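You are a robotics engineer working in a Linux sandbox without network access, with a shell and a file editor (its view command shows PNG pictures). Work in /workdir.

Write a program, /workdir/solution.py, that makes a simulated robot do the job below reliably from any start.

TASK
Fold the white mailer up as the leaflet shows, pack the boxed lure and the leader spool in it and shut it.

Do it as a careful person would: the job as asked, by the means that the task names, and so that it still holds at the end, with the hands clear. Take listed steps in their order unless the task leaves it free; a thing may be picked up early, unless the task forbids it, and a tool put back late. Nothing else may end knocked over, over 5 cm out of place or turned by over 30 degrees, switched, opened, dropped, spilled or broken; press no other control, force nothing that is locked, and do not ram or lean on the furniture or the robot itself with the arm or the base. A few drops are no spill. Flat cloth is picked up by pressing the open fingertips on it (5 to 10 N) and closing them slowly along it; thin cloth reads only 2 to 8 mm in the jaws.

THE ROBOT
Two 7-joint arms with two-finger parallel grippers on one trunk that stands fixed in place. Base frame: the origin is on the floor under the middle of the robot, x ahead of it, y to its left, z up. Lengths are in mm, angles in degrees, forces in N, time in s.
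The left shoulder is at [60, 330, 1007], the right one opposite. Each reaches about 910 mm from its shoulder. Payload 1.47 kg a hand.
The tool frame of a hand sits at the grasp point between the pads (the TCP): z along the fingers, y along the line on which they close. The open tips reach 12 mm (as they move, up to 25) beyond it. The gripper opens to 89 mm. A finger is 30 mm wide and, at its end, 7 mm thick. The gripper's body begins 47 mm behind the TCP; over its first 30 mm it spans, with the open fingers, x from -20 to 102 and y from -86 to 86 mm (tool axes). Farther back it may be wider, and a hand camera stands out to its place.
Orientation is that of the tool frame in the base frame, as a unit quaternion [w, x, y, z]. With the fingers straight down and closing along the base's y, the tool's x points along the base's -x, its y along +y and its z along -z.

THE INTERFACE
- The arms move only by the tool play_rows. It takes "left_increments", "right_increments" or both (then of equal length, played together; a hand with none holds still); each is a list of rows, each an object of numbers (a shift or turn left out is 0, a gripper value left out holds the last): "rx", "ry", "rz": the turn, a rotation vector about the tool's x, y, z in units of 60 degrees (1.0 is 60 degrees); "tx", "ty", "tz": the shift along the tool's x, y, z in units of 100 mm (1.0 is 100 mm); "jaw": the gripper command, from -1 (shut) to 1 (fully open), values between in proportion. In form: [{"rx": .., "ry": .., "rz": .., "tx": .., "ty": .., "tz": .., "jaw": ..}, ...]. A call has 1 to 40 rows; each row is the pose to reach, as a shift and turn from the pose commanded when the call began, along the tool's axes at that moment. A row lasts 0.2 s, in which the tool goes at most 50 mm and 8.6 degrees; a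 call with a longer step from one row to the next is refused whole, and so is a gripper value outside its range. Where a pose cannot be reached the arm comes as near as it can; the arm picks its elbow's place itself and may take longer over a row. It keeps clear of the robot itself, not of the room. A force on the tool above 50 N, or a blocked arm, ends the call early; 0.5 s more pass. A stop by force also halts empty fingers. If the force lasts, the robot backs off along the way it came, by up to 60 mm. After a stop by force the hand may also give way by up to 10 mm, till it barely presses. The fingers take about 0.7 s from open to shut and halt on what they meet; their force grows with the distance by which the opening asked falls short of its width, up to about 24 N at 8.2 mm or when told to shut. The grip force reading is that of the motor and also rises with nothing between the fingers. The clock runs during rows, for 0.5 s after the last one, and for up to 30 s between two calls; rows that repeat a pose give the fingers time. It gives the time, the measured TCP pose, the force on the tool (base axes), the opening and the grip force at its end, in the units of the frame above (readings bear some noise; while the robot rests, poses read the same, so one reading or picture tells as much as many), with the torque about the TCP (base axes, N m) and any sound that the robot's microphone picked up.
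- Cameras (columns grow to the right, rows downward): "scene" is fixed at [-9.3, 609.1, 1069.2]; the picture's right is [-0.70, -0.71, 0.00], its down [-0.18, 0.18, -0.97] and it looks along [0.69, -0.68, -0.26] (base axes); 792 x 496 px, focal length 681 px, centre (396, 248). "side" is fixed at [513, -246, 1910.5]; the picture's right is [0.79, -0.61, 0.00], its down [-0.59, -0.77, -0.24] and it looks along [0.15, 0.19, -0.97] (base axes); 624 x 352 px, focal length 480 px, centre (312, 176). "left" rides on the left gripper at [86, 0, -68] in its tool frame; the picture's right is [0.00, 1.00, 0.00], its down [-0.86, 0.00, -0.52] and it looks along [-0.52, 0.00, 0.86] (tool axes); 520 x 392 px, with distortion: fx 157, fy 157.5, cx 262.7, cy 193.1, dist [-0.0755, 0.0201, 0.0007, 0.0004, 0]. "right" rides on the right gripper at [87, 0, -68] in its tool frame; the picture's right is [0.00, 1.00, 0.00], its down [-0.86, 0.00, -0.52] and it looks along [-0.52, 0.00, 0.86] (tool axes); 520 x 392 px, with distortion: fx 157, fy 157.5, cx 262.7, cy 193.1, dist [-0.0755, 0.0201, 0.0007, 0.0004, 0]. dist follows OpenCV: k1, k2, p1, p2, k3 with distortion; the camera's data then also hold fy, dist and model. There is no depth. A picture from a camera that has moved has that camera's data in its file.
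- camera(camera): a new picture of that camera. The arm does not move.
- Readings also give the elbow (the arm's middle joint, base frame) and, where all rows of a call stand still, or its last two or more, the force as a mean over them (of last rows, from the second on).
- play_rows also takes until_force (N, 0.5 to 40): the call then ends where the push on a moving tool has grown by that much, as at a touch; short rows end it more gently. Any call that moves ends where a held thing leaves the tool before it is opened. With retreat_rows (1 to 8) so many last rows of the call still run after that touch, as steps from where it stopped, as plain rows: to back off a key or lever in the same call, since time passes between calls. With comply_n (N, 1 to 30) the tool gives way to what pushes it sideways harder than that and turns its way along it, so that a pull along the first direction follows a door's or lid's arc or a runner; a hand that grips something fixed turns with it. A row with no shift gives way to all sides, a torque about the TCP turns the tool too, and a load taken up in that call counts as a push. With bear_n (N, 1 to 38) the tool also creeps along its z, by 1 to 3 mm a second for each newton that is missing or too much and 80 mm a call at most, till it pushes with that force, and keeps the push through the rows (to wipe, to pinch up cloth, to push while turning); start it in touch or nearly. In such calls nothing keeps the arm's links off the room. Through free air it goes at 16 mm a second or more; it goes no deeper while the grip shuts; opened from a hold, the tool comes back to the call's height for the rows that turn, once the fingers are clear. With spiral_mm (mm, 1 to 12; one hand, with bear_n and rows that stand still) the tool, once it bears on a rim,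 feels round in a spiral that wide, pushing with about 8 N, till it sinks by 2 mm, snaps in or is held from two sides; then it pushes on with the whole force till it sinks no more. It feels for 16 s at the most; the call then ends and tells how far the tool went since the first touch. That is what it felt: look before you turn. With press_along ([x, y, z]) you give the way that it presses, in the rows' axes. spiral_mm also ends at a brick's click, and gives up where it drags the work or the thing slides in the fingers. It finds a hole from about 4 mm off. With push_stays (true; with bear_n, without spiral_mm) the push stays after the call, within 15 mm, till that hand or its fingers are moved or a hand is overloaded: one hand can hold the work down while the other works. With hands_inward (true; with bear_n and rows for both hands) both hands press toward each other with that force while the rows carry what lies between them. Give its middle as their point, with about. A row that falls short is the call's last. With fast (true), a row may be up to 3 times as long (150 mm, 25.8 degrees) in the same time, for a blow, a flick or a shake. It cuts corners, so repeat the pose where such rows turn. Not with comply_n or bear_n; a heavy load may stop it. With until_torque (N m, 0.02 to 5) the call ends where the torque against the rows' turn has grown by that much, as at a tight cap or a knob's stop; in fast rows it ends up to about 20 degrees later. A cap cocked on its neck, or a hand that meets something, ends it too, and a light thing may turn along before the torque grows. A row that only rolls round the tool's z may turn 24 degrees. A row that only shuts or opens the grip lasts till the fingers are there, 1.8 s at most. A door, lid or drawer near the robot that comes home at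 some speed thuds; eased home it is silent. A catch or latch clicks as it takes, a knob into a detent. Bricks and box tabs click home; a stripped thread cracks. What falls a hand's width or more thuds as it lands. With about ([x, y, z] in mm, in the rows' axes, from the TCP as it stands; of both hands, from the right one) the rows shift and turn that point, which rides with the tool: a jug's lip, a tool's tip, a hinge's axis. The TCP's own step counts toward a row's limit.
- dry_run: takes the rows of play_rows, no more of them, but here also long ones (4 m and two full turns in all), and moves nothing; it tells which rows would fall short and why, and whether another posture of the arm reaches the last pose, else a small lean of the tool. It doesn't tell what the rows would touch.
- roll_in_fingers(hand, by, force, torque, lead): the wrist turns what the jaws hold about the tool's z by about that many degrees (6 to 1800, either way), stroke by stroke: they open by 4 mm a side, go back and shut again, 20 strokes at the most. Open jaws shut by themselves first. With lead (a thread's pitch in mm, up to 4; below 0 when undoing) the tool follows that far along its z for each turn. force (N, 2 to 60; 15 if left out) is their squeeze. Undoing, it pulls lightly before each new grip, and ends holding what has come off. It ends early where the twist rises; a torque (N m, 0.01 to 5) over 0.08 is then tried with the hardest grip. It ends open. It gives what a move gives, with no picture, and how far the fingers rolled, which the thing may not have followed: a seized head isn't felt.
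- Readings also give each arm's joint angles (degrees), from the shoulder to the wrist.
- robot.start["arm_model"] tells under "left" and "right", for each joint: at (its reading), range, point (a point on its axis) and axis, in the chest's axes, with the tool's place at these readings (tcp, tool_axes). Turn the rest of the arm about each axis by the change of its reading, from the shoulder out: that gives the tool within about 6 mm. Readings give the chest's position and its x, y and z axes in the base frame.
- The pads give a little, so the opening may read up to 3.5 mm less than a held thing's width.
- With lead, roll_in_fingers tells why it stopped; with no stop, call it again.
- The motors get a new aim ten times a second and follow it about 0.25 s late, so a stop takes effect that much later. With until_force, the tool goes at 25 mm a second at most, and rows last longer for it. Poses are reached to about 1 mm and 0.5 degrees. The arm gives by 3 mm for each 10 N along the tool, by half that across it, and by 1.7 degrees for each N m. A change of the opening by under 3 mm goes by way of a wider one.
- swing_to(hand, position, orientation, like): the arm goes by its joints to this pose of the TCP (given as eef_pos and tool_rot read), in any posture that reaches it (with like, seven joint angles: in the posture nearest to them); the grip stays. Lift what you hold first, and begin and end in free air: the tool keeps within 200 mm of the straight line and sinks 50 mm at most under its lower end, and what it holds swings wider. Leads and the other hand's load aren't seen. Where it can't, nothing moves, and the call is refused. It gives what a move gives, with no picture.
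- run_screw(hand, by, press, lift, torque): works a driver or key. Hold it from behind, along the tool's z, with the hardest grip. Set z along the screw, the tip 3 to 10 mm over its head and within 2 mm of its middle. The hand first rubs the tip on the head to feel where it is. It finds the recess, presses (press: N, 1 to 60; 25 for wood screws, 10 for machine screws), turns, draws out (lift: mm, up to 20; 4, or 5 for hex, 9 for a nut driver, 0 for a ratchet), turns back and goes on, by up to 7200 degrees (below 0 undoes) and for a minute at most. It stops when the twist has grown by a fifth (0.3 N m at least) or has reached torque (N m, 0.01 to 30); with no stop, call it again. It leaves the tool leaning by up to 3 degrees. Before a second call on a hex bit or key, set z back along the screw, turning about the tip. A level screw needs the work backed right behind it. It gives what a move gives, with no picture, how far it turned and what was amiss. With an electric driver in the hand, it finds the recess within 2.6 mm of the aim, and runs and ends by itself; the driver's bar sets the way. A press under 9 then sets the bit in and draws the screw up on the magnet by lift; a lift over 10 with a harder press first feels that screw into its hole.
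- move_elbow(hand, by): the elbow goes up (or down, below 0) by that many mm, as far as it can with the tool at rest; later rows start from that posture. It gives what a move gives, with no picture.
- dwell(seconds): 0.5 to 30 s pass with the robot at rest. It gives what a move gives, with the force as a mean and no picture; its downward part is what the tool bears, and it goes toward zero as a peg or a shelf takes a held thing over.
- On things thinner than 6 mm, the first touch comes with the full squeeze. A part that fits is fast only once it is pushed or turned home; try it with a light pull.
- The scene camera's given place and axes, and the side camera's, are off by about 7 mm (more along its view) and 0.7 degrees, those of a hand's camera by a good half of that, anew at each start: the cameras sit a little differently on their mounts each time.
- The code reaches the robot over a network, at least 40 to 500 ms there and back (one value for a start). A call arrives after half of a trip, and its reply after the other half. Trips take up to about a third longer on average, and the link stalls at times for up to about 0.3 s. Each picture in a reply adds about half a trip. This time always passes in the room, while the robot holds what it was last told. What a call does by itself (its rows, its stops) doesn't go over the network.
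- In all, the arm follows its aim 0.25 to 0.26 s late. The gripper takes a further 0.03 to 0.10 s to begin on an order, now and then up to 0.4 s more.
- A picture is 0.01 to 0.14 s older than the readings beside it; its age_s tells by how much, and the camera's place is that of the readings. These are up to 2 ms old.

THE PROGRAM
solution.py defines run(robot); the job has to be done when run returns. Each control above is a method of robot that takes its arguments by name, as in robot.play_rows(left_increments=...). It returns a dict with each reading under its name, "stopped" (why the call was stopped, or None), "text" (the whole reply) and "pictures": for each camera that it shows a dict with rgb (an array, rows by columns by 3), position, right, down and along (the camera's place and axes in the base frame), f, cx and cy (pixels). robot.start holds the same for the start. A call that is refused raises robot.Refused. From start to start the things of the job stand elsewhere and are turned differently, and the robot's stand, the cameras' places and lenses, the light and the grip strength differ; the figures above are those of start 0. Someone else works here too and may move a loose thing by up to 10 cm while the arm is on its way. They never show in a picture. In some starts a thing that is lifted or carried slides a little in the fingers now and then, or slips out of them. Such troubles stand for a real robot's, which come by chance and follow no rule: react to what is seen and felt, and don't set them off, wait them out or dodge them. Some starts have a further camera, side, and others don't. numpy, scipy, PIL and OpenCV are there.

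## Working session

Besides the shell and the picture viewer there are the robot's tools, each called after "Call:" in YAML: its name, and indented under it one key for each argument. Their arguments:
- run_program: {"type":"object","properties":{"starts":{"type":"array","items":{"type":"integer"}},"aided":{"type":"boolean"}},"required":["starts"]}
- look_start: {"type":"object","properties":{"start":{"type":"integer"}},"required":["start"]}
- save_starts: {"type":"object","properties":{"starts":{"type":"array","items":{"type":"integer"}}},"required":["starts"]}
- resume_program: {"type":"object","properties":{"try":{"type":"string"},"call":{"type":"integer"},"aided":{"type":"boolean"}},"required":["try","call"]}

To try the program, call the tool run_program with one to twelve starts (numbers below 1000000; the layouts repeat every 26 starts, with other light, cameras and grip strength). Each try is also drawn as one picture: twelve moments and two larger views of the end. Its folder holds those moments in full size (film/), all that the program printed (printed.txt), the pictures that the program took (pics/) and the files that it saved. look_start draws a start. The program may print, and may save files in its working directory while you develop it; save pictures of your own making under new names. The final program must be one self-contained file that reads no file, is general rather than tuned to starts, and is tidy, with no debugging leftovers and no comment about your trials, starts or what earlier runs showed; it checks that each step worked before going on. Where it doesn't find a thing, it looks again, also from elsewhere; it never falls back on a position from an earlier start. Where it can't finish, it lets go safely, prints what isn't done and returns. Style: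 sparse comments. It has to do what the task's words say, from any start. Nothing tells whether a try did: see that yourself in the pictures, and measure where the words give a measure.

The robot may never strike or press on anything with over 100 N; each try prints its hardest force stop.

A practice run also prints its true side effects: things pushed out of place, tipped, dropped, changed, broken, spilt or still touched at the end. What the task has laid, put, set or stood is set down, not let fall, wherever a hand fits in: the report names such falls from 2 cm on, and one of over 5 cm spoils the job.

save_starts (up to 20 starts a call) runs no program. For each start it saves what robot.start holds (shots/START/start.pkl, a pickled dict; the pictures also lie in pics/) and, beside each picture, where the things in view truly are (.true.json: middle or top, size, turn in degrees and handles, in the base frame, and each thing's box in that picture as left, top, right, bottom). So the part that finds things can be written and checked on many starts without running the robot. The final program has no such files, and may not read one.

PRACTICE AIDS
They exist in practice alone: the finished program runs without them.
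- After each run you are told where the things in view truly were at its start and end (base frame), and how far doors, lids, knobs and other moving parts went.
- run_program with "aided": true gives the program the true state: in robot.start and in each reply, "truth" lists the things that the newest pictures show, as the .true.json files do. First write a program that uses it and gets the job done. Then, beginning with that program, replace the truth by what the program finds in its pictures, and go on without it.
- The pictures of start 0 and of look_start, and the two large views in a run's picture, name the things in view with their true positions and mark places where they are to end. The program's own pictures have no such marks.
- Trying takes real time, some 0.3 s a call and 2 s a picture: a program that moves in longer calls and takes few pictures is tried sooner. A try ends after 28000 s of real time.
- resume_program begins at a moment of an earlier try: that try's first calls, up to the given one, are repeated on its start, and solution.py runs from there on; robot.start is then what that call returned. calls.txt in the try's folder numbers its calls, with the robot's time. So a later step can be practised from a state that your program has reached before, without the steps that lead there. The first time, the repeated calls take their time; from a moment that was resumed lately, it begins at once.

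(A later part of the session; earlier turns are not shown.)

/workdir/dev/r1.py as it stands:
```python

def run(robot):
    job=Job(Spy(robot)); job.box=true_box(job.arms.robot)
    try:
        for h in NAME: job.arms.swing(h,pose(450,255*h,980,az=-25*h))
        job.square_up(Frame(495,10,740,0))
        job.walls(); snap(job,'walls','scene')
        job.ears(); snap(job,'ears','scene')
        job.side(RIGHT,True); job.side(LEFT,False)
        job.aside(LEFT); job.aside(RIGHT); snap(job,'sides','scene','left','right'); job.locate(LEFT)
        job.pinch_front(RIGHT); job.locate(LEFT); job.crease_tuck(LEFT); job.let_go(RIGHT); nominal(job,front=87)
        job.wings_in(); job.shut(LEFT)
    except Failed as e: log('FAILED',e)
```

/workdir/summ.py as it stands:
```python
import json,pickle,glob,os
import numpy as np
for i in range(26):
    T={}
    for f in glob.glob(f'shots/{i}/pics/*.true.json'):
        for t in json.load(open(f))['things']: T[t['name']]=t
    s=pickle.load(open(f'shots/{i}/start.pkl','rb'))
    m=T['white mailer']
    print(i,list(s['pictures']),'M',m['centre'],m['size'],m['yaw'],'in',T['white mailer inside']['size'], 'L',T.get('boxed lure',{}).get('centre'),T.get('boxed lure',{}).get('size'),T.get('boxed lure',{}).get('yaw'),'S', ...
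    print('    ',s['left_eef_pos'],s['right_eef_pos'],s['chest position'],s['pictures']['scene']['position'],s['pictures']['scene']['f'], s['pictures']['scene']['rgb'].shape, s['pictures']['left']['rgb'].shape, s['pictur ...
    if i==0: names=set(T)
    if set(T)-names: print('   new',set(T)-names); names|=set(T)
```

```bash
cd /workdir/dev; cat dbg.py mock.py kin.py; cat mk ../lg
```

```text
import pickle
np.set_printoptions(precision=1, suppress=True, linewidth=200)
_log=open('log.txt','w',buffering=1)
_el=open('elbow.txt','w',buffering=1)
def log(*a): _log.write(' '.join(str(x) for x in a)+'\n')
TN={'front wall':'front','back wall':'back','lid':'lid','tuck flap':'tuck'}
SH={'front':'F','back':'B','lid':'L','tuck':'T'}
for _s in ('left','right'):
    for _k,_v,_a in (('front ear','front ear','fe'),('back ear','back ear','be'),('outer wall','outer','o'),('wall top','top','t'),('inner wall','inner','i'),('lid wing','wing','w')):
        TN[_s+' '+_k]=_s+' '+_v; SH[_s+' '+_v]=_s[0]+_a
class Spy:
    """wraps the robot: counts calls, keeps the truth"""
    def __init__(s,r):
        s.r=r; s.start=r.start; s.Refused=r.Refused; s.n=0; s.T={}; s.ang={}; s.shown={}; s.take(r.start); s.M=None; s.snd=''
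    def take(s,rep):
        t=rep.get('truth')
        if t:
            if isinstance(t,dict): t=t.get('things',t)
            for x in t:
                s.T[x['name']]=x
                k=x['name'][13:]
                if k in TN: s.ang[TN[k]]=x['now']
        return rep
    def __getattr__(s,k):
        def f(**kw):
            s.n+=1; r=s.take(getattr(s.r,k)(**kw))
            if 'left_elbow' in r and k!='camera': _el.write(f"{s.n} "+' | '.join(f"e{np.int32(r[h+'_elbow'])} t{np.int32(r[h+'_eef_pos'])} j{np.int32(r[h+'_joint angles'])}" for h in('left','right'))+'\n')
            if r.get('stopped') and 'until_force' not in kw: log(f'  [{s.n}] STOP',r['stopped'][:110])
            for l in r['text'].split('\n'):
                if 'sound' in l or 'click' in l or 'thud' in l: log(f'  [{s.n}]',l[:100])
            return r
        return f
def true_box(spy):
    m=spy.T['white mailer']; return Frame(m['centre'][0],m['centre'][1],740,wrap(m['yaw']+90))
def rep(job,tag,*hands):
    a=job.arms; s=a.robot
    if type(s.r).__name__=='Mock': return s.r.note(tag)
    o=[]
    for h in hands: o.append(f"{NAME[h][0]}F{job.box.R.T@a.force(h)} w{a.width(h):.0f}")
    for k,v in s.ang.items():
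        if abs(v-s.shown.get(k,0))>1.5: o.append(f'{SH[k]}={v:.0f}'); s.shown[k]=v
    m=s.T.get('white mailer')
    if m:
        M=np.array([*m['centre'],wrap(m['yaw']+90),m['tilt']])
        if s.M is None or np.abs(M-s.M).max()>1.1: o.append('M'+str([int(round(x)) for x in M])); s.M=M
    log(f'[{s.n}] {tag}:',*o)
def nominal(job,**kw):
    r=job.arms.robot.r
    if type(r).__name__=='Mock': r.state.update({k.replace('_',' '):v for k,v in kw.items()})
def snap(job,name,*cams):
    s=job.arms.robot
    if type(s.r).__name__=='Mock': return
    P={c:s.camera(camera=c)['pictures'][c] for c in cams}
    pickle.dump(dict(P=P,T=s.T,ang=s.ang,reply={k:v for k,v in job.arms.reply.items() if k not in('pictures','truth')},aim=job.arms.aim),open(f'snap_{name}.pkl','wb'))
    for c,p in P.items(): cv2.imwrite(f'snap_{name}_{c}.jpg',p['rgb'][...,::-1])
def expect(job,name,lo,hi=200):
    s=job.arms.robot
    if type(s.r).__name__=='Mock': return
    if not lo<=s.ang.get(name,-99)<=hi: s.camera(camera='scene'); s.camera(camera='side')
    if not lo<=s.ang.get(name,-99)<=hi: snap(job,'fail','scene'); raise Failed(f'{name}={s.ang.get(name)}')
def resume(robot):
    job=Job(Spy(robot)); a=job.arms
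    for h in NAME:
        if a.width(h)<6: a.aim[h][6]=0
    a.robot.camera(camera='side'); job.box=true_box(a.robot); rep(job,'resume'); return job
def drift(arms,h,tag):
    if type(arms.robot.r).__name__!='Mock': _el.write(f'   {tag} {NAME[h][0]} {(arms.measured(h,arms.aim[h])-arms.aim[h])[:6]}\n')
def angle(job,name,default):
    s=job.arms.robot
    return default if type(s.r).__name__=='Mock' else s.ang.get(name,default)
def true_item(job,name):
    t=job.arms.robot.T[name]; return Frame(*t['centre'][:2],740,t['yaw'])
import sys, pickle, numpy as np, cv2, os
from scipy.spatial.transform import Rotation as Rot
from scipy.spatial import cKDTree
from kin import Kin
os.chdir('/tmp'); G={}; exec(open('/workdir/solution.py').read(),G)
PANELS,folded,tip_offset=G['PANELS'],G['folded'],G['tip_offset']
def boxes(w):
    t=tip_offset(w,0,0)[2]; B=[]
    for s in (1,-1):
        y=lambda a,b:sorted((s*a,s*b))
        B+=[('tip',(-15,15),y(w/2,w/2+6.5),(t-42,t)),('tip',(-8,8),y(w/2+6.5,w/2+12.5),(t-45,t-11))]
        k=51+35*min(1,w/89)**.8; 
        for f in (0,.33,.66,1):
            yy=(w/2+16)*(1-f)+k*f; zz=(t-45)*(1-f)-42*f
            B.append(('link',(-14,14),y(max(0,yy-22),yy),(zz-8,zz+4)))
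    B+=[('body',(-20,28),(-51,51),(-150,-47)),('cam',(75,105),(-21,21),(-98,-62)),('cam',(28,75),(-8,8),(-125,-95)),('back',(-55,-20),(-30,30),(-118,-82)),('wrist',(-37,37),(-37,37),(-260,-150))]
    return B
_c={}
def cloud(w):
    w=round(w/3)*3
    if w not in _c:
        P=[];L=[]
        for n,*r in boxes(w):
            st=4 if n in('tip','link') else 7
            g=np.stack(np.meshgrid(*[np.linspace(a,b,max(2,int((b-a)/st)+1)) for a,b in r],indexing='ij'),-1)
            m=np.ones(g.shape[:3],bool); m[1:-1,1:-1,1:-1]=False; p=g[m]
            if n=='wrist': p[:,:2]*=37/np.maximum(np.hypot(p[:,0],p[:,1]),37)[:,None]
            P.append(p); L+=[n]*len(p)
        _c[w]=np.vstack(P),np.array(L)
    return _c[w]
def polydist(q,poly):
    a=np.array(poly,float); b=np.roll(a,-1,0); d=b-a; r=q[:,None]-a
    f=np.clip((r*d).sum(-1)/(d*d).sum(-1),0,1); D=np.linalg.norm(r-f[...,None]*d,axis=-1).min(1)
    c=((a[:,1]>q[:,None,1])!=(b[:,1]>q[:,None,1]))&(q[:,None,0]<a[:,0]+(q[:,None,1]-a[:,1])*d[:,0]/np.where(d[:,1]==0,1e-9,d[:,1]))
    return np.where(c.sum(1)%2==1,0,D)
class Mock:
    mock=True; Refused=Exception
    def __init__(s,n,box):
        s.start=pickle.load(open(f'/workdir/shots/{n}/start.pkl','rb')); s.box=G['Frame'](*box); s.state={}
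        s.start['truth']=[dict(name='white mailer',centre=[box[0],box[1],741],yaw=box[3]-90,tilt=0)]
        s.K={h:Kin(s.start,h) for h in('left','right')}; s.P={}; s.w={}; s.J={}
        for h in s.K:
            s.P[h]=np.array(s.start[h+'_eef_pos']),Rot.from_quat(np.roll(s.start[h+'_tool_rot'],-1)).as_matrix(); s.w[h]=89; s.J[h]=s.K[h].fk(s.K[h].q)[2]
        s.bad={}; s.rows=0; s.shots=[]
    def flag(s,k,v): s.bad[k]=min(s.bad.get(k,1e9),v)
    def check(s,moved):
        if 'box' in s.state:
            s.box=b=s.state.pop('box'); s.start['truth'][0].update(centre=b.origin,yaw=b.heading-90); s.skip=True
        T=folded({k:v for k,v in s.state.items() if v is not None}); C={}
        for h in s.K:
            p,R=s.P[h]; c,L=cloud(s.w[h]); X=c@R.T+p; J=s.J[h]
            C[h]=X,np.vstack([np.linspace(J[a],J[b],12) for a,b in((3,4),(4,6))]+[np.linspace(J[6],p-R[:,2]*150,5)])
            X=s.box.local(X)
            for n in('link','body','cam','back','wrist'):
                z=X[L==n,2].min()
                if z<12: s.flag(f'{h[0]}.{n}-table',z)
            for k,(par,_,_,poly) in PANELS.items():
                if s.state.get(k,0) is None: continue
                Rk,tk=T[k]; q=(X-tk)@Rk; m=np.abs(q[:,2]-1.4)<12
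                if not m.any(): continue
                d=np.hypot(polydist(q[m,:2],poly),q[m,2]-1.4)-1.4
                for n in set(L[m]):
                    v=d[L[m]==n].min()
                    if v<(6 if n!='tip' else 3) and not(n=='tip' and abs(Rk[2,2])>.999): s.flag(f'{h[0]}.{n}-{G["SH"].get(k,k)}',v)
        (a,la),(b,lb)=C['left'],C['right']; tb=cKDTree(b[::2])
        d=min(tb.query(a[::2],distance_upper_bound=40)[0].min(),tb.query(la)[0].min()-48,cKDTree(lb).query(a[::3])[0].min()-48,cKDTree(lb).query(la)[0].min()-96)
        if d<30: s.flag('HANDS',d)
    def reply(s):
        r=dict(stopped=None,text='')
        for h in s.K:
            r.update({h+'_eef_pos':s.P[h][0],h+'_tool_rot':np.roll(Rot.from_matrix(s.P[h][1]).as_quat(),1),h+'_gripper_width':s.w[h],h+'_contact_force':np.zeros(3),h+'_joint angles':np.degrees(s.K[h].q)})
        return r
    def play_rows(s,left_increments=None,right_increments=None,**kw):
        I={h:r for h,r in(('left',left_increments),('right',right_increments)) if r}; P0=dict(s.P)
        for i in range(len(next(iter(I.values())))):
            s.rows+=1
            for h,rows in I.items():
                r=rows[i]; p0,R0=P0[h]; p=p0+R0@np.array([r['tx'],r['ty'],r['tz']])*100; R=R0@Rot.from_rotvec(np.array([r['rx'],r['ry'],r['rz']])*60,degrees=True).as_matrix()
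                assert np.linalg.norm(p-s.P[h][0])<50 and np.degrees(Rot.from_matrix(R@s.P[h][1].T).magnitude())<8.6,'step'
                s.P[h]=p,R; s.w[h]=(r['jaw']+1)*44.5; K=s.K[h]; K.q,ep,er,s.J[h]=K.ik6(p,R)
                if ep>1 or er>1: s.flag(h[0]+'.SHORT',-max(ep,er))
                m=np.degrees(np.minimum(K.q-K.lim[:,0],K.lim[:,1]-K.q))
                for j in np.where(m<12)[0]: s.flag(f'{h[0]}.j{j+1}',m[j])
                if abs(np.degrees(K.q[5]))<12: s.flag(h[0]+'.sing',abs(np.degrees(K.q[5])))
                if np.degrees(K.q[3])<50: s.flag(h[0]+'.stretch',np.degrees(K.q[3]))
            s.check(I)
        return s.reply()
    def camera(s,camera): return dict(pictures={camera:None},text='',truth=s.start['truth'])
    def dwell(s,seconds): return s.reply()
    def swing_to(s,hand,position,orientation,like):
        K=s.K[hand]; R=Rot.from_quat(np.roll(orientation,-1)).as_matrix(); s.P[hand]=np.array(position),R
        K.q,ep,er,s.J[hand]=K.ik6(np.array(position),R,np.radians(like)); s.rows+=15; assert ep<1; return s.reply()
    def note(s,tag):
        if not s.bad and not any(tag.startswith(t) for t in sys.argv[2:]): return
        print(f'{tag}:',' '.join(f'{k}={v:.0f}' for k,v in s.bad.items())); s.bad={}
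        if any(tag.startswith(t) for t in sys.argv[2:]): s.shots.append(np.hstack([s.draw(*v,tag) for v in((200,25),(270,5))]))
    def draw(s,az,el,tag):
        V=Rot.from_euler('zy',[-az,el],degrees=True).as_matrix(); im=np.full((330,420,3),255,np.uint8); Fs=[]
        T=folded({k:v or 0 for k,v in s.state.items()})
        for k,(_,_,_,poly) in PANELS.items(): Fs.append((np.c_[poly,[1.4]*len(poly)]@T[k][0].T+T[k][1],(170,215,235)))
        for h in s.K:
            p,R=s.P[h]
            for n,*r in boxes(s.w[h]):
                g=s.box.local(np.stack(np.meshgrid(*r,indexing='ij'),-1).reshape(8,3)@R.T+p)
                for f in((0,1,3,2),(4,5,7,6),(0,1,5,4),(2,3,7,6),(0,2,6,4),(1,3,7,5)): Fs.append((g[list(f)],(200,160,160) if h=='left' else(160,200,160)))
        for X,c in sorted(Fs,key=lambda f:(f[0]@V[0]).mean()):
            q=np.int32(np.c_[210+X@V[1]*.8,270-X@V[2]*.8]); cv2.fillPoly(im,[q],c); cv2.polylines(im,[q],True,(60,60,60))
        cv2.putText(im,tag,(5,15),0,.5,(0,0,200)); return im
m=Mock(23,eval(sys.argv[1])); G['run'](m); print('rows',m.rows)
if m.shots: cv2.imwrite('/workdir/pics/mock.png',np.vstack(m.shots))
import numpy as np, pickle
from scipy.spatial.transform import Rotation as Rot
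def rv(a,t):
    K=np.array([[0,-a[2],a[1]],[a[2],0,-a[0]],[-a[1],a[0],0]]); return np.eye(3)+np.sin(t)*K+(1-np.cos(t))*K@K
class Kin:
    def __init__(s,start,h):
        m=start['arm_model'][h]; s.at=np.radians(m['at']); s.lim=np.radians(m['range'])
        C=np.array(start['chest axes']).T; c=np.array(start['chest position'])
        s.p=np.array(m['point'])@C.T+c; s.a=np.array(m['axis'])@C.T; s.a/=np.linalg.norm(s.a,axis=1)[:,None]
        s.t=C@np.array(m['tcp'])+c; s.R=C@np.array(m['tool_axes']).T; s.q=np.radians(start[h+'_joint angles']); s.sg=1 if h=='left' else -1
    def fk(s,q):
        R=np.eye(3); t=np.zeros(3); P=[];A=[]
        for i in range(7):
            P.append(R@s.p[i]+t); A.append(R@s.a[i]); Ri=rv(s.a[i],q[i]-s.at[i]); t=t+R@(s.p[i]-Ri@s.p[i]); R=R@Ri
        return R@s.t+t,R@s.R,np.array(P),np.array(A)
    def ik(s,p,R,q=None,n=30):
        q=(s.q if q is None else q).copy(); mid=s.lim.mean(1); half=(s.lim[:,1]-s.lim[:,0])/2
        for it in range(n):
            pc,Rc,P,A=s.fk(q); e=np.r_[(p-pc)/300,Rot.from_matrix(R@Rc.T).as_rotvec()]
            if it>2 and np.abs(e).max()<3e-4: break
            J=np.r_[np.cross(A,pc-P).T/300,A.T]; Ji=J.T@np.linalg.inv(J@J.T+1e-3*np.eye(6))
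            d=Ji@e; st=((q<=s.lim[:,0]+1e-6)&(d<0))|((q>=s.lim[:,1]-1e-6)&(d>0))
            if st.any(): J[:,st]=0; Ji=J.T@np.linalg.inv(J@J.T+1e-4*np.eye(6))
            g=-((q-mid)/half)**5*.1; g[2]-=.15*q[2]
            dq=Ji@e+((np.eye(7)-Ji@J)@g if it<3 else 0); dq*=min(1,.3/np.abs(dq).max())
            q=np.clip(q+dq,s.lim[:,0],s.lim[:,1])
        pc,Rc,P,A=s.fk(q)
        return q,np.linalg.norm(pc-p),np.degrees(Rot.from_matrix(R@Rc.T).magnitude()),P
    def ik6(s,p,R,q=None):
        q=(s.q if q is None else q).copy(); q[2]=0; k=[0,1,3,4,5,6]
        for it in range(60):
            pc,Rc,P,A=s.fk(q); e=np.r_[(p-pc)/300,Rot.from_matrix(R@Rc.T).as_rotvec()]
            if np.abs(e).max()<3e-4: break
            J=np.r_[np.cross(A,pc-P).T/300,A.T][:,k]; dq=J.T@np.linalg.solve(J@J.T+3e-4*np.eye(6),e); q[k]+=dq*min(1,.3/np.abs(dq).max())
        return q,np.linalg.norm(pc-p),np.degrees(Rot.from_matrix(R@Rc.T).magnitude()),P
if __name__=='__main__':
    st=pickle.load(open('../shots/0/start.pkl','rb')); K=Kin(st,'left')
    R0=np.diag([1.,-1,-1])
    def O(l,az): return Rot.from_rotvec(np.radians([-l[1],l[0],0])).as_matrix()@Rot.from_euler('z',az,degrees=True).as_matrix()@R0
    for l in ((0,0),(5,0),(5,15),(5,25),(5,35),(-20,0),(-40,0)):
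        o=[]
        for y in (-100,0,60,120,200):
            q=np.radians([20,0,0,120,0,70,60.]); best=None
            for x in range(550,1000,5):
                q,ep,er,P=K.ik(np.array([x,y,760.]),O(l,90),q)
                if ep>1 or er>.5: break
                best=x,int(np.degrees(q[3]))
            o.append((y,best))
        print(l,o)
#!/bin/bash
cd /workdir/dev; cat core.py model.py dbg.py "$@" > ../solution.py
#!/bin/bash
cd /workdir; d=$(ls -dt runs/* | head -1); echo $d; cut -c1-${W:-230} $d/log.txt | tail -${1:-60}; tail -12 $d/printed.txt
```

View /workdir/pics/mock.png

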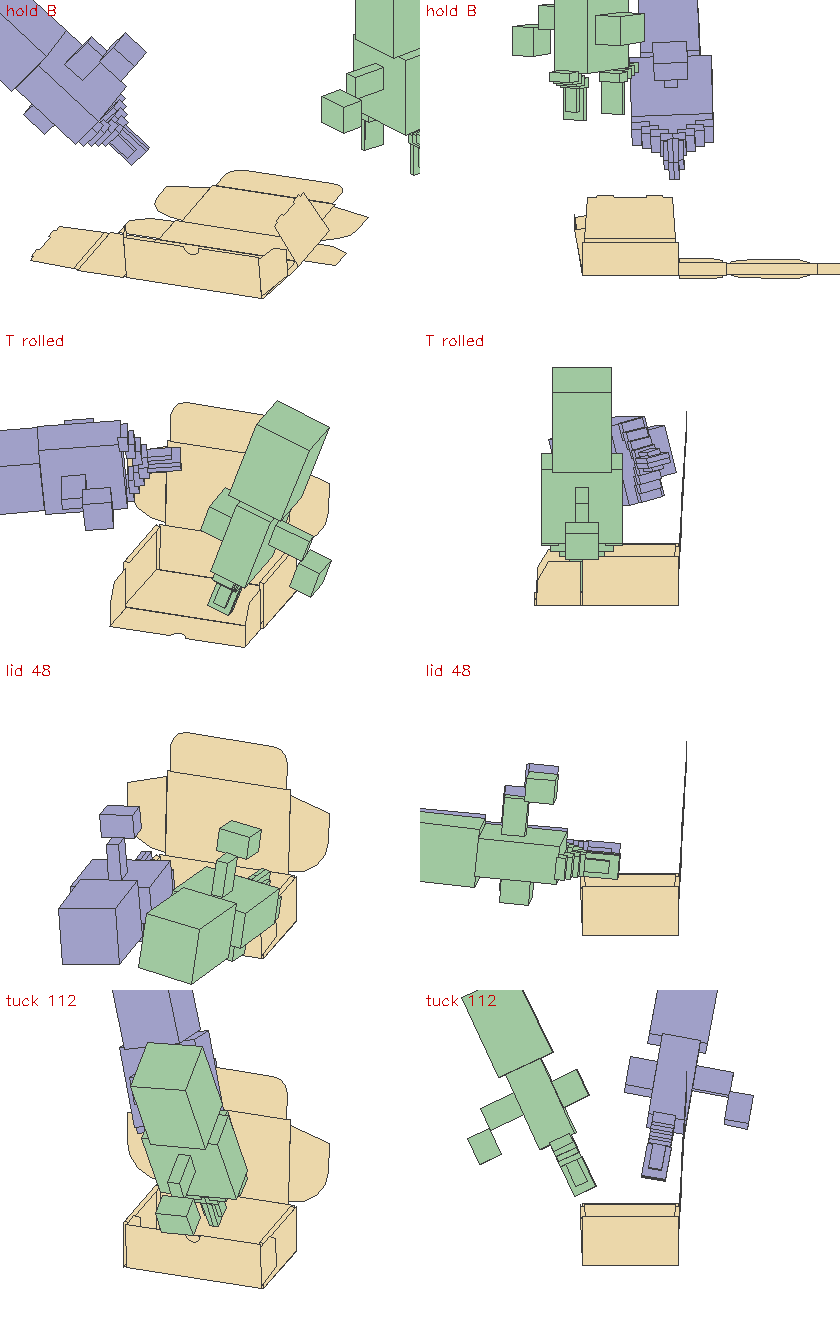

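View /workdir/start0/pics/000_scene.png

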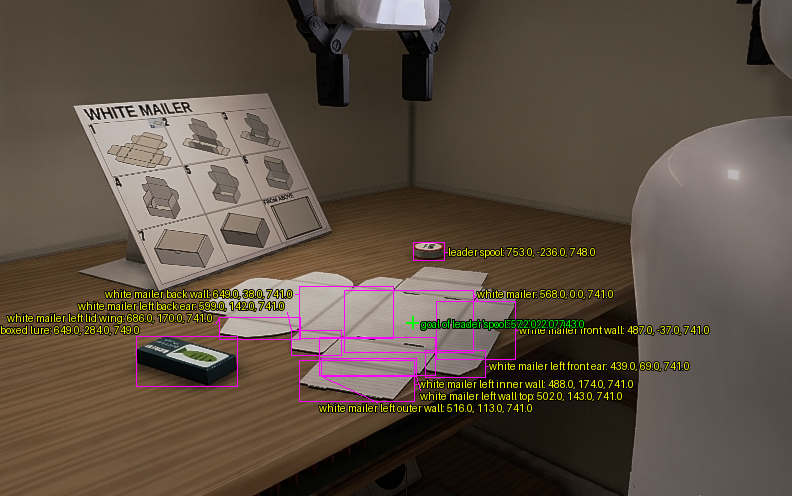

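```bash
cd /workdir; ls runs | tail -12; ls runs/026* | head -30; python3 summ.py; cd dev; ./mk fold.py shut.py r1.py; python3 mock.py "(495,10,740,0)"
```

```text
019_start23
020_start23
021_start23
022_start23
023_start23
024_start23
025_start22
025_start23
026_start13
026_start16
026_start20
026_start23
runs/026_start13:
calls.txt
elbow.txt
film
film.png
log.txt
pics
printed.txt
solution.py

runs/026_start16:
calls.txt
elbow.txt
film
film.png
log.txt
pics
printed.txt
snap_ears.pkl
snap_ears_scene.jpg
snap_fail.pkl
snap_fail_scene.jpg
snap_roll.pkl
snap_roll_scene.jpg
snap_roll_side.jpg
snap_walls.pkl
snap_walls_scene.jpg
solution.py

runs/026_start20:
0 ['scene', 'right', 'left', 'side'] M [568.0, 0.0, 741.0] [186.0, 118.0, 3.0] -65.0 in [142.0, 91.0] L [649.0, 284.0, 749.0] [110.0, 45.0, 18.0] 15.0 S [753.0, -236.0, 748.0] [54.0, 54.0, 17.0] 12
     [411.5, 211.5, 1050.1] [357.5, -598.2, 1075.7] [0.0, 0.0, 1007.0] [  -9.3  609.1 1069.2] 681.4 (496, 792, 3) (392, 520, 3) 157.0
1 ['scene', 'right', 'left', 'side'] M [579.0, -59.0, 741.0] [186.0, 118.0, 3.0] -63.0 in [142.0, 91.0] L [621.0, 326.0, 749.0] [110.0, 45.0, 18.0] -151.0 S [573.0, -346.0, 748.0] [54.0, 54.0, 17.0] 16
     [449.7, 109.0, 1006.3] [427.6, -177.2, 1061.9] [0.0, 0.2, 1007.2] [  13.1 -639.1 1152.6] 681.4 (496, 792, 3) (392, 520, 3) 157.0
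   new {'white mailer right wall top', 'white mailer right front ear', 'white mailer right outer wall', 'white mailer lid'}
2 ['scene', 'right', 'left', 'side'] M [683.0, -10.0, 741.0] [186.0, 118.0, 3.0] 124.0 in [142.0, 91.0] L [642.0, 282.0, 749.0] [110.0, 45.0, 18.0] 58.0 S [839.0, -250.0, 748.0] [54.0, 54.0, 17.0] 15
     [353.1, 602.9, 1033.8] [487.3, -252.7, 991.7] [-0.0, -0.1, 1007.0] [  -7.6 -570.5 1059.4] 681.4 (496, 792, 3) (392, 520, 3) 157.0
   new {'white mailer right lid wing', 'white mailer right back ear', 'white mailer tuck flap'}
3 ['scene', 'right', 'left', 'side'] M [685.0, 36.0, 741.0] [186.0, 118.0, 3.0] 87.0 in [142.0, 91.0] L [873.0, 407.0, 749.0] [110.0, 45.0, 18.0] -95.0 S [725.0, -274.0, 748.0] [54.0, 54.0, 17.0] 4
     [334.2, 621.8, 991.3] [288.0, -515.6, 1083.3] [-0.0, 0.0, 1006.9] [ 329.  1071.6 1290.2] 681.4 (496, 792, 3) (392, 520, 3) 157.0
4 ['scene', 'right', 'left', 'side'] M [571.0, 122.0, 741.0] [186.0, 118.0, 3.0] -96.0 in [142.0, 91.0] L [792.0, 488.0, 749.0] [110.0, 45.0, 18.0] -178.0 S [681.0, -189.0, 748.0] [54.0, 54.0, 17.0] 11
     [291.2, 657.1, 1083.6] [389.5, -40.8, 1070.6] [-0.1, 0.1, 1007.1] [ 116.4 1077.7 1108.9] 681.4 (496, 792, 3) (392, 520, 3) 157.0
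   new {'white mailer right inner wall'}
5 ['scene', 'right', 'left', 'side'] M [631.0, 31.0, 741.0] [186.0, 118.0, 3.0] 39.0 in [142.0, 91.0] L [768.0, 257.0, 749.0] [110.0, 45.0, 18.0] -170.0 S [730.0, -207.0, 748.0] [54.0, 54.0, 17.0] 4
     [341.1, 615.3, 997.5] [452.4, -665.4, 1033.6] [-0.0, 0.1, 1007.0] [1011.4 1021.6 1234.8] 643.4 (496, 792, 3) (392, 520, 3) 157.0
6 ['scene', 'right', 'left', 'side'] M [580.0, 48.0, 741.0] [186.0, 118.0, 3.0] -107.0 in [142.0, 91.0] L [741.0, 325.0, 749.0] [110.0, 45.0, 18.0] -150.0 S [647.0, -311.0, 748.0] [54.0, 54.0, 17.0] 16
     [339.1, 617.3, 1042.6] [534.4, -203.8, 976.2] [0.0, -0.0, 1006.8] [ 360.  1035.9 1321.4] 681.4 (496, 792, 3) (392, 520, 3) 157.0
7 ['scene', 'right', 'left', 'side'] M [570.0, 0.0, 741.0] [186.0, 118.0, 3.0] -69.0 in [142.0, 91.0] L [686.0, 269.0, 749.0] [110.0, 45.0, 18.0] 107.0 S [769.0, -155.0, 748.0] [54.0, 54.0, 17.0] 4
     [342.6, 613.6, 1042.2] [362.9, -592.1, 1006.5] [-0.1, 0.1, 1006.9] [-154.8  752.4 1221. ] 681.4 (496, 792, 3) (392, 520, 3) 157.0
8 ['scene', 'right', 'left', 'side'] M [631.0, -164.0, 741.0] [186.0, 118.0, 3.0] 52.0 in [142.0, 91.0] L [567.0, 186.0, 749.0] [110.0, 45.0, 18.0] -83.0 S [848.0, -370.0, 748.0] [54.0, 54.0, 17.0] 14
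     [452.1, 99.8, 1012.7] [292.7, -655.9, 1056.2] [0.1, -0.0, 1006.9] [ 244.9  652.3 1305.5] 621.4 (496, 792, 3) (392, 520, 3) 157.0
9 ['scene', 'right', 'left', 'side'] M [535.0, -35.0, 741.0] [186.0, 118.0, 3.0] -82.0 in [142.0, 91.0] L [816.0, 393.0, 749.0] [110.0, 45.0, 18.0] 71.0 S [712.0, -311.0, 748.0] [54.0, 54.0, 17.0] 12
     [373.6, 117.0, 1072.8] [351.6, -605.0, 1024.0] [0.1, -0.1, 1006.8] [-182.3 1030.6 1195.4] 681.4 (496, 792, 3) (392, 520, 3) 157.0
10 ['scene', 'right', 'left', 'side'] M [557.0, 112.0, 741.0] [186.0, 118.0, 3.0] -108.0 in [142.0, 91.0] L [791.0, 503.0, 749.0] [110.0, 45.0, 18.0] 161.0 S [790.0, -108.0, 748.0] [54.0, 54.0, 17.0] 15
     [286.1, 660.7, 1083.3] [447.2, -119.4, 975.2] [0.1, 0.0, 1007.1] [ 398.2 1151.4 1279.7] 681.4 (496, 792, 3) (392, 520, 3) 157.0
11 ['scene', 'right', 'left', 'side'] M [568.0, -96.0, 741.0] [186.0, 118.0, 3.0] -79.0 in [142.0, 91.0] L [791.0, 186.0, 749.0] [110.0, 45.0, 18.0] 18.0 S [750.0, -429.0, 748.0] [54.0, 54.0, 17.0] 4
     [393.2, 552.2, 1078.6] [305.3, -646.6, 1037.1] [-0.2, 0.0, 1007.0] [ -45.7  847.7 1099.5] 681.4 (496, 792, 3) (392, 520, 3) 157.0
12 ['scene', 'right', 'left', 'side'] M [570.0, 113.0, 741.0] [186.0, 118.0, 3.0] -86.0 in [142.0, 91.0] L [769.0, 363.0, 749.0] [110.0, 45.0, 18.0] 66.0 S [783.0, -180.0, 748.0] [54.0, 54.0, 17.0] 4
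     [306.1, 645.7, 1028.1] [304.0, -493.7, 1002.4] [-0.1, -0.1, 1007.1] [ 651.8 1157.8 1152.8] 652.1 (496, 792, 3) (392, 520, 3) 157.0
13 ['scene', 'right', 'left', 'side'] M [567.0, 23.0, 741.0] [186.0, 118.0, 3.0] -93.0 in [142.0, 91.0] L [791.0, 298.0, 749.0] [110.0, 45.0, 18.0] -120.0 S [745.0, -188.0, 748.0] [54.0, 54.0, 17.0] 4
     [337.4, 618.9, 1021.4] [367.7, -586.3, 980.2] [-0.2, -0.0, 1007.1] [ 782.  1038.6 1333.6] 681.4 (496, 792, 3) (392, 520, 3) 157.0
14 ['scene', 'right', 'left', 'side'] M [561.0, -161.0, 741.0] [186.0, 118.0, 3.0] -77.0 in [142.0, 91.0] L [814.0, 281.0, 749.0] [110.0, 45.0, 18.0] -65.0 S [720.0, -341.0, 748.0] [54.0, 54.0, 17.0] 10
     [387.8, 54.3, 1075.1] [238.7, -563.1, 1083.6] [0.0, 0.1, 1007.1] [ 142.9  811.8 1098.1] 681.4 (496, 792, 3) (392, 520, 3) 157.0
15 ['scene', 'right', 'left', 'side'] M [608.0, 117.0, 741.0] [186.0, 118.0, 3.0] -75.0 in [142.0, 91.0] L [673.0, 495.0, 749.0] [110.0, 45.0, 18.0] -123.0 S [739.0, -189.0, 748.0] [54.0, 54.0, 17.0] 12
     [432.5, 313.1, 1028.6] [310.5, -483.4, 1007.1] [0.0, -0.1, 1007.0] [ 160.8  955.9 1153.9] 681.4 (496, 792, 3) (392, 520, 3) 157.0
16 ['scene', 'right', 'left', 'side'] M [580.0, -58.0, 741.0] [186.0, 118.0, 3.0] -114.0 in [142.0, 91.0] L [816.0, 292.0, 749.0] [110.0, 45.0, 18.0] -82.0 S [720.0, -406.0, 748.0] [54.0, 54.0, 17.0] 4
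     [375.9, 576.1, 1082.6] [327.9, -627.6, 1037.5] [-0.2, -0.0, 1007.0] [-127.5  696.2 1324.4] 681.4 (496, 792, 3) (392, 520, 3) 157.0
17 ['scene', 'right', 'left', 'side'] M [583.0, -17.0, 741.0] [186.0, 118.0, 3.0] -93.0 in [142.0, 91.0] L [781.0, 210.0, 749.0] [110.0, 45.0, 18.0] -99.0 S [683.0, -345.0, 748.0] [54.0, 54.0, 17.0] 5
     [457.4, 659.2, 977.1] [336.9, -619.4, 1026.7] [0.0, 0.1, 1007.0] [-381.7 1050.6 1320.8] 681.4 (496, 792, 3) (392, 520, 3) 157.0
   new {'teal t-shirt'}
18 ['scene', 'right', 'left', 'side'] M [569.0, -6.0, 741.0] [186.0, 118.0, 3.0] -81.0 in [142.0, 91.0] L [698.0, 280.0, 749.0] [110.0, 45.0, 18.0] -63.0 S [745.0, -362.0, 748.0] [54.0, 54.0, 17.0] 4
     [448.3, 669.8, 1008.6] [344.3, -611.9, 1019.7] [0.0, 0.0, 1006.7] [-389.1  991.6 1441.6] 681.4 (496, 792, 3) (392, 520, 3) 157.0
19 ['scene', 'right', 'left', 'side'] M [569.0, 102.0, 741.0] [186.0, 118.0, 3.0] -112.0 in [142.0, 91.0] L [834.0, 271.0, 749.0] [110.0, 45.0, 18.0] -78.0 S [747.0, -217.0, 748.0] [54.0, 54.0, 17.0] 16
     [464.7, 263.5, 1007.3] [295.3, -506.0, 992.2] [-0.1, -0.0, 1007.0] [ 526.7  820.8 1270.4] 627.4 (496, 792, 3) (392, 520, 3) 157.0
20 ['scene', 'right', 'left', 'side'] M [611.0, -12.0, 741.0] [186.0, 118.0, 3.0] 61.0 in [142.0, 91.0] L [760.0, 393.0, 749.0] [110.0, 45.0, 18.0] -82.0 S [702.0, -333.0, 748.0] [54.0, 54.0, 17.0] 4
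     [350.7, 605.4, 1052.2] [355.5, -600.6, 1017.9] [0.2, 0.1, 1006.9] [  36.6  935.5 1101.1] 681.4 (496, 792, 3) (392, 520, 3) 157.0
21 ['scene', 'right', 'left', 'side'] M [614.0, 71.0, 741.0] [186.0, 118.0, 3.0] 152.0 in [142.0, 91.0] L [586.0, 310.0, 749.0] [110.0, 45.0, 18.0] -177.0 S [736.0, -168.0, 748.0] [54.0, 54.0, 17.0] 12
     [445.8, 294.3, 1037.6] [381.5, -568.8, 1118.4] [0.0, 0.0, 1007.1] [ 115.5 1027.6 1412.9] 681.4 (496, 792, 3) (392, 520, 3) 157.0
22 ['scene', 'right', 'left', 'side'] M [579.0, 60.0, 741.0] [186.0, 118.0, 3.0] -95.0 in [142.0, 91.0] L [778.0, 313.0, 749.0] [110.0, 45.0, 18.0] -4.0 S [721.0, -222.0, 748.0] [54.0, 54.0, 17.0] 4
     [329.5, 626.4, 1036.4] [290.9, -511.8, 985.2] [-0.1, -0.1, 1006.9] [ 389.  1048.1 1349.4] 681.4 (496, 792, 3) (392, 520, 3) 157.0
23 ['scene', 'right', 'left', 'side'] M [572.0, 48.0, 741.0] [186.0, 118.0, 3.0] -94.0 in [142.0, 91.0] L [781.0, 262.0, 749.0] [110.0, 45.0, 18.0] 99.0 S [652.0, -338.0, 748.0] [54.0, 54.0, 17.0] 13
     [346.9, 609.2, 999.6] [553.1, -258.4, 986.3] [-0.1, -0.0, 1007.0] [ -27.5 1273.9 1223.4] 681.4 (496, 792, 3) (392, 520, 3) 157.0
24 ['scene', 'right', 'left', 'side'] M [595.0, 76.0, 741.0] [186.0, 118.0, 3.0] -110.0 in [142.0, 91.0] L [843.0, 331.0, 749.0] [110.0, 45.0, 18.0] -83.0 S [661.0, -277.0, 748.0] [54.0, 54.0, 17.0] 4
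     [328.6, 626.9, 1039.8] [375.4, -577.0, 1076.2] [0.1, -0.0, 1006.7] [-375.2 1050.8 1254.4] 681.4 (496, 792, 3) (392, 520, 3) 157.0
25 ['scene', 'right', 'left', 'side'] M [579.0, 94.0, 741.0] [186.0, 118.0, 3.0] -79.0 in [142.0, 91.0] L [688.0, 445.0, 749.0] [110.0, 45.0, 18.0] -16.0 S [667.0, -256.0, 748.0] [54.0, 54.0, 17.0] 12
     [308.4, 644.1, 1057.0] [452.5, -96.9, 1053.0] [-0.0, -0.2, 1007.0] [-203.3  760.9 1067.8] 681.4 (496, 792, 3) (392, 520, 3) 157.0
F up: l.cam-table=-23 l.link-table=-16 l.body-table=-3 l.sing=10
F rel: l.sing=10
hold: r.link-table=11
B flip: r.link-table=11
B rel: r.link-table=11
F flip: l.sing=6 HANDS=21
F rel: l.sing=6 HANDS=21
pinch F: r.cam-F=1
inner twist: r.sing=0
inner up: r.sing=0
inner flip: r.sing=0
side 90: r.j7=-40 r.tip-rfe=-1
grip (55, 38, 58): r.j7=-36 r.tip-rfe=2
grip (48, 15, 48): r.j7=-31 r.tip-rfe=2
grip (38, 0, 42): r.tip-rfe=2
grip (28, 0, 32): r.tip-rfe=2
grip (22, 0, 20): r.link-rfe=1
grip (22, 0, 0): r.tip-rfe=1 r.link-rfe=0
grip (22, 0, 0): r.tip-rfe=1 r.link-rfe=0
down: r.tip-rfe=-1 r.link-rfe=-1
side rel: r.link-rfe=1
inner twist: l.sing=2
inner up: l.sing=0
inner flip: l.sing=1
pinch inner: l.cam-lw=5
outer up: l.cam-lw=0 l.cam-T=-1 l.cam-L=-0
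outer rel: l.cam-L=-0 l.cam-T=-1 l.cam-lw=0
outer raised: l.tip-lbe=3 l.cam-lw=5
outer rel: l.tip-lbe=3 l.cam-lw=5
side 90: l.j7=-42
grip (55, 38, 58): l.j7=-37
grip (48, 15, 48): l.j7=-32
grip (38, 0, 42): l.j7=9 l.tip-lbe=2
grip (28, 0, 32): l.tip-lbe=2
grip (22, 0, 0): l.tip-lbe=1
grip (22, 0, 0): l.tip-lbe=1
down: l.tip-lbe=-1
T rolled: l.j7=-81 l.link-lw=2 l.body-lw=2
T rel: l.body-lw=2 l.link-lw=2 l.j7=-81
pinch W: l.j7=-19
wings 45: r.sing=11
wings 98: r.sing=1 l.sing=2 HANDS=-44
lid 25: HANDS=-45
lid 48: HANDS=20 r.j7=-1 l.j6=6
wings rel: l.j6=-6 r.j7=0 r.j4=8
before shut: l.j4=6 l.j6=6 l.j5=-5 l.j7=9 r.j4=6
lid 72: r.tip-F=1
rows 2077
```

```bash
cd /workdir; cut -c1-200 runs/026_start16/log.txt; echo; cut -c1-200 runs/026_start23/log.txt | tail -42; sed -n '/def crease_inner/,/def walls/p' dev/fold_old.py
```

```text
[4] slide hold: lF[-1.5  1.5  4.3] w0 rF[-0.6 -0.   4.3] w0 M[580, -58, 741, -24, 0]
[5] slid: lF[ 4.  -0.1  7.3] w0 rF[0.  0.9 4.8] w0 M[537, -18, 741, -13, 0]
[7] squared:
[9] slide hold: lF[-2.4  1.   6.4] w0 rF[-1.2 -0.4  3.3] w0
[10] slid: lF[2.5 0.  6. ] w0 rF[ 1.4 -1.   4.8] w0 M[508, -2, 741, -5, 0]
[12] squared:
[14] slide hold: lF[-1.1  0.9  5.2] w0 rF[-1.8 -0.8  4.2] w0
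[15] slid: lF[2.5 0.9 5.2] w0 rF[ 1.3 -0.9  3.6] w0 M[502, -2, 741, -2, 0]
[17] squared:
[26] hold: rF[-2.6 -1.8 20.5] w58
[29] F up: lF[-3.3  0.1 -1.8] w0 F=46
[31] F rel: F=21
[34] B push: lF[ 8.4  1.7 -0.1] w72
[35] B twist: lF[5.2 2.8 0.1] w71 B=2 L=2 M[500, -1, 741, -2, 0]
[36] B 35: lF[4.6 3.7 1.5] w71 B=19 lw=16 L=20
[37] B 68: lF[1.6 2.8 1. ] w71 B=54 lw=18
[39] B rel: B=22 lw=7 L=8
[46] hold: rF[-3.4 -0.8 21.6] w74
[48] B flip 135: lF[0.2 0.4 1.5] w0 B=133 L=14
[49] B flip 156: lF[ 0.1  6.3 22.8] w0 rbe=-13 B=144 lbe=-13 L=10
[52] B rel: rbe=-5 B=78 lbe=-5
[61] hold: rF[-2.6 -2.4 21.2] w52
[64] F flip 150: lF[-7.6  3.6 10.4] w0 rfe=-17 lfe=-17 F=143 M[502, -1, 741, -2, 0]
[66] F rel: rfe=-5 lfe=-5 F=74
[75] pinch F: rF[-1.6 -1.5 10.3] w3 F=90 B=73
[80] left back ear 145: lF[0.2 0.5 0.4] w0 B=76 lbe=136
[83] ear rel: B=74 lbe=72
[86] left front ear 145: lF[0.5 0.4 0.2] w0 lfe=144 M[501, -3, 742, -2, 0]
[89] ear rel: lfe=76
[99] pinch F: lF[-2.3  0.9 11.2] w3 B=72 M[502, -1, 741, -2, 0]
[103] right back ear 145: rF[-0.1 -0.4  0.3] w0 rbe=135 B=75 M[504, 0, 741, -2, 0]
[106] ear rel: rbe=71
[109] right front ear 145: rF[ 0.5 -0.7 -0. ] w0 rfe=146
[112] ear rel: rfe=77 M[502, -1, 742, -2, 0]
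[123] pinch F: lF[-1.2  0.1 10.2] w3 B=72 M[504, -2, 742, -2, 0]
[126] inner push: rF[ 0.8 -5.  -0. ] w67
[127] inner twist: rF[ 0.7 -6.3  0.9] w67 ri=2 rt=2 M[505, 1, 741, -2, 0]
[128] inner up: rF[-4.6 -4.6 10.4] w68 ri=72 rt=4
[133] inner flip: rF[-1.3 -2.   2.7] w0 ri=148 rt=8 rbe=74 M[504, -1, 741, -2, 0]
[135] inner rel: ri=78 rt=1 rbe=71
[139] pinch inner: rF[-0.4  0.1  0.5] w3 ri=88
[140] outer up: rF[ 0.8 -2.1  0.1] w3 ri=64 rfe=86 ro=50
[143] outer rel: ri=75 rfe=80 ro=20
[152] pinch ears: lF[ 0.2 -0.9  2.5] w3 rfe=77 lfe=84 F=74 B=70 lbe=78 M[503, -2, 741, -6, 0]
[153] ears down: lF[-2.9  1.5 13.3] w3
[154] ears down: lF[-8.5  5.9 27.5] w3
[155] ears held: lF[-0.8  0.4 15.7] w3
[158] side 60: rF[ 0.2 -2.1 -0.3] w89 rt=-0 rfe=79 ro=60 rbe=77 lbe=77
[159] side 90: rF[-0.  -1.4 -0.3] w89 rfe=89 ro=88 rbe=89 lfe=82
[160] grip (52, 35, 62): rF[-0.1 -1.2 -0.5] w62
[161] grip (48, 15, 48): rF[ 0.1 -1.4  0.1] w48 ri=102 rt=3
[162] grip (34, 0, 44): rF[-4.3 -2.1 12.8] w46 ri=116 rt=11 rfe=92 ro=91 rbe=91 F=75
[163] grip (24, 0, 30): rF[-8.1 -0.4 26.2] w43 ri=114 rt=16 rfe=90 rbe=90 B=72 lbe=75
[164] grip (22, 0, 20): rF[-5.   7.5 22.9] w43 rt=19 lfe=80
[165] grip (22, 0, 14): rF[-2.3 10.2 19.2] w43 lbe=73 M[503, -4, 741, -6, 0]
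[166] grip (22, 0, 9): rF[-1.8  9.7 18.4] w42 rt=21 lfe=77 F=77 M[503, -7, 741, -6, 0]
[167] grip (22, 0, 0): rF[-1.1 10.5 17.3] w41 lfe=74 F=79 B=73 lbe=68 M[502, -10, 741, -6, 0]
[169] snap: rF[-1.1 10.5 17.3] w41 rt=23
[170] down: rF[-5.1 -1.2 26.1] w39 rt=26
[172] side rel: ri=79 rt=28 lfe=79 F=81 lbe=66 L=8 M[492, -4, 741, -10, 0]
[175] all rel: rt=12 rfe=77 ro=48 rbe=72 lfe=76 F=75 M[491, -1, 741, -10, 0]
FAILED right outer=48.3

[61] F rel: rfe=-6 F=74 lfe=-6
[70] pinch F: rF[-2.4 -0.7 11.3] w3 B=71 F=90
[75] left back ear 145: lF[-0.2  0.7  0.4] w0 B=73 lbe=138
[78] ear rel: B=72 lbe=72
[81] left front ear 145: lF[ 0.8  1.  -0. ] w0 lfe=150 M[499, 0, 741, -1, 0]
[84] ear rel: lfe=78
[94] pinch F: lF[-2.4  2.4 12.3] w3 B=69
[98] right back ear 145: rF[-0.1 -0.5  0.3] w0 rbe=137
[101] ear rel: rbe=72
[104] right front ear 145: rF[ 0.5 -0.8 -0.3] w0 rfe=149 M[501, 1, 741, 0, 0]
[107] ear rel: rfe=78
[118] pinch F: lF[-2.8  1.9 12.6] w3
[121] inner push: rF[-0.8 -5.8  1.9] w68
[122] inner twist: rF[ 0.9 -5.4  0.2] w68 ri=2 M[500, 4, 741, 0, 0]
[123] inner up: rF[ 0.5 -1.6  2.8] w67 ri=68 rt=8 ro=4
[128] inner flip: rF[-0.6 -1.7  1.8] w0 ri=148 ro=-0 rbe=74
[130] inner rel: ri=77 rt=1 rbe=72
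[134] pinch inner: rF[ 0.8 -2.5  0.1] w3 ri=88 M[500, 2, 741, 0, 0]
[135] outer up: rF[ 0.6 -0.9 -1.4] w3 ri=63 ro=52 rfe=87
[138] outer rel: ri=74 ro=22 rfe=82 B=68
[147] pinch ears: lF[ 0.  -0.6  0.9] w3 rfe=78 F=74 lfe=87 M[501, 6, 741, -2, 0]
[148] ears down: lF[ 1.2 -0.1  7. ] w3 F=78
[149] ears down: lF[ 3.  -0.6  7.6] w3 F=85
[150] ears down: lF[3.8 0.  9.2] w3 F=90
[151] ears down: lF[ 3.5  0.8 15.2] w3 F=92
[152] ears down: lF[-0.7  5.6 28.1] w3
[154] ears held: lF[ 3.1 -1.2 15.2] w3
[157] side 60: rF[ 0.5 -0.5  0.7] w89 ri=134 rt=6 ro=0
[158] side 90: rF[-0.2 -4.5  0.5] w89 ri=105 rfe=83
[159] grip (52, 35, 62): rF[ 0.4 -3.7  1.4] w63 ri=77 rt=1 rfe=85 M[500, 8, 741, -1, 0]
[160] grip (48, 15, 48): rF[-0.6 -4.6  2.2] w49
[161] grip (34, 0, 44): rF[ 0.3 -4.9  2.3] w46
[162] grip (24, 0, 30): rF[ 0.  -0.9  0.7] w30 ro=8 rfe=88 lfe=89
[163] grip (22, 0, 20): rF[ 0.  0. -0.] w20
[164] grip (22, 0, 14): rF[-0.4 -0.1 -0. ] w14
[165] grip (22, 0, 9): rF[ 0.1  0.  -0.1] w10
[166] grip (22, 0, 0): rF[ 1.3  4.9 -0.1] w3
[168] snap: rF[ 1.3  4.9 -0.1] w3
[169] down: rF[-4.5 -8.2 10.5] w2
[171] side rel:
[174] all rel: rfe=78 F=74 lfe=78 lbe=66
FAILED right outer=8.2
    def crease_inner(self, h):
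        def walk(a, into, twist=0):
            return pose(0, TOP_Y + 6.8 * cos(a / 2) + 58.9 * cos(a) - into, 6.8 * sin(a / 2) + 58.9 * sin(a) - .5,
                        (-twist, 5), -180, 66, pad=-1)
        def sweep(a, r=46):
            return pose(0, INNER_Y + r * cos(a) + 1.4 * sin(a), 3.4 + r * sin(a) - 1.4 * cos(a), (0, 25), 90, edge=-1)
        name = NAME[h] + ' inner'
        self.reach(h, shifted(walk(0, -7), z=12))
        self.go(h, [walk(0, -7), walk(0, -7), walk(0, 5)], speed=3, rest=2)
        rep(self, 'inner push', h)
        nominal(self, **{name: None})
        self.go(h, [walk(10, 6), walk(10, 6, 25)], speed=5, turn=5, rest=2)
        rep(self, 'inner twist', h)
        self.go(h, [walk(a, 6, 25) for a in span(10, 75, 6)], speed=7, rest=2)
        rep(self, 'inner up', h)
        expect(self, name, 40)
        self.go(h, [walk(a, 0, 25) for a in span(75, 35, 10)] + [walk(35, -12, 25)], speed=12)
        nominal(self, **{name: 32})
        self.rise(h)
        self.reach(h, sweep(22, 90))
        nominal(self, **{name: None})
        self.go(h, [sweep(a) for a in span(22, 158, 10)], speed=10, rest=2)
        rep(self, 'inner flip', h)
        self.go(h, [sweep(a) for a in span(158, 75, 12)] + [shifted(sweep(75), y=25)], speed=12)
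        nominal(self, **{name: 78, NAME[h] + ' top': 9})
        self.rise(h)
        rep(self, 'inner rel')

    def break_outer(self, h):
        def at(a, w=0):
            lean = -a / 2
            y, z = SIDE_Y + 68 * cos(a + 1) + 28 * sin(lean), 1.4 + 68 * sin(a + 1) + 28 * cos(lean)
            return pose(0, y, z, (0, lean), -180, w)
        self.reach(h, shifted(at(0, 40), y=2))
        nominal(self, **{NAME[h] + k: None for k in (' inner', ' top', ' outer')})
        self.go(h, [at(0)], rest=4)
        rep(self, 'pinch inner', h)
        self.go(h, [at(a) for a in span(0, 52, 6)], speed=7, rest=2)
        rep(self, 'outer up', h)
        self.go(h, [at(a) for a in span(52, 28, 8)] + [at(28, 40)], speed=10, rest=2)
        self.go(h, [backed(at(28, 40), 45)])
        nominal(self, **{NAME[h] + k: v for k, v in ((' inner', 75), (' top', 9), (' outer', 25))})
        self.rise(h)
        rep(self, 'outer rel')
        expect(self, NAME[h] + ' outer', 15)

    def roll_side(self, h):
        def at(a, out=0):
            r = np.interp(a, [35, 70], [66, 52])
            deep = np.interp(a, [35, 70], [13, 0])
            y, z = SIDE_Y + r * cos(a) + 1.4 * sin(a), 1.4 + r * sin(a) - 1.4 * cos(a)
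            return pose(-5, y - (deep - out) * sin(55), z - (deep - out) * cos(55), (0, 55), -180, 89, pad=-1)
        def grip(z, lean, w):
            return pose(-5, SIDE_Y + 1, z, (-10 * (1 - lean / 55), lean), -180, w, pad=-1)
        self.reach(h, shifted(at(19, 25), z=3))
        nominal(self, **{NAME[h] + k: None for k in (' inner', ' top', ' outer')})
        for a, b in ((19, 60), (60, 90)):
            self.go(h, [at(a) for a in span(a, b, 6)], speed=8, rest=2)
            rep(self, f'side {b}', h)
        nominal(self, **{NAME[h] + k: 90 for k in (' front ear', ' back ear')})
        for g in ((52, 35, 62), (48, 15, 48), (34, 0, 44)):
            self.go(h, [grip(*g)], speed=8, turn=5, rest=2)
            rep(self, f'grip {g}', h)
        for g in ((24, 0, 30), (22, 0, 20), (22, 0, 14), (22, 0, 9), (22, 0, 0)):
            self.go(h, [grip(*g)], speed=5, turn=4, rest=3)
            rep(self, f'grip {g}', h)
        snap(self, 'roll', 'scene', 'side')
        rep(self, 'snap', h)
        p = with_tip(grip(22, 0, 10), 0, 0)
        self.go(h, [shifted(p, z=-4, w=0)], speed=2, rest=3)
        rep(self, 'down', h)
        self.go(h, [shifted(p, w=36)], rest=2)
        nominal(self, **{NAME[h] + k: 90 for k in (' inner', ' top', ' outer')})
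        self.rise(h)
        rep(self, 'side rel')
        self.let_go(-h, 44)
        nominal(self, back=88, front=88)
        rep(self, 'all rel')
        expect(self, NAME[h] + ' outer', 80)

    def walls(self):
```

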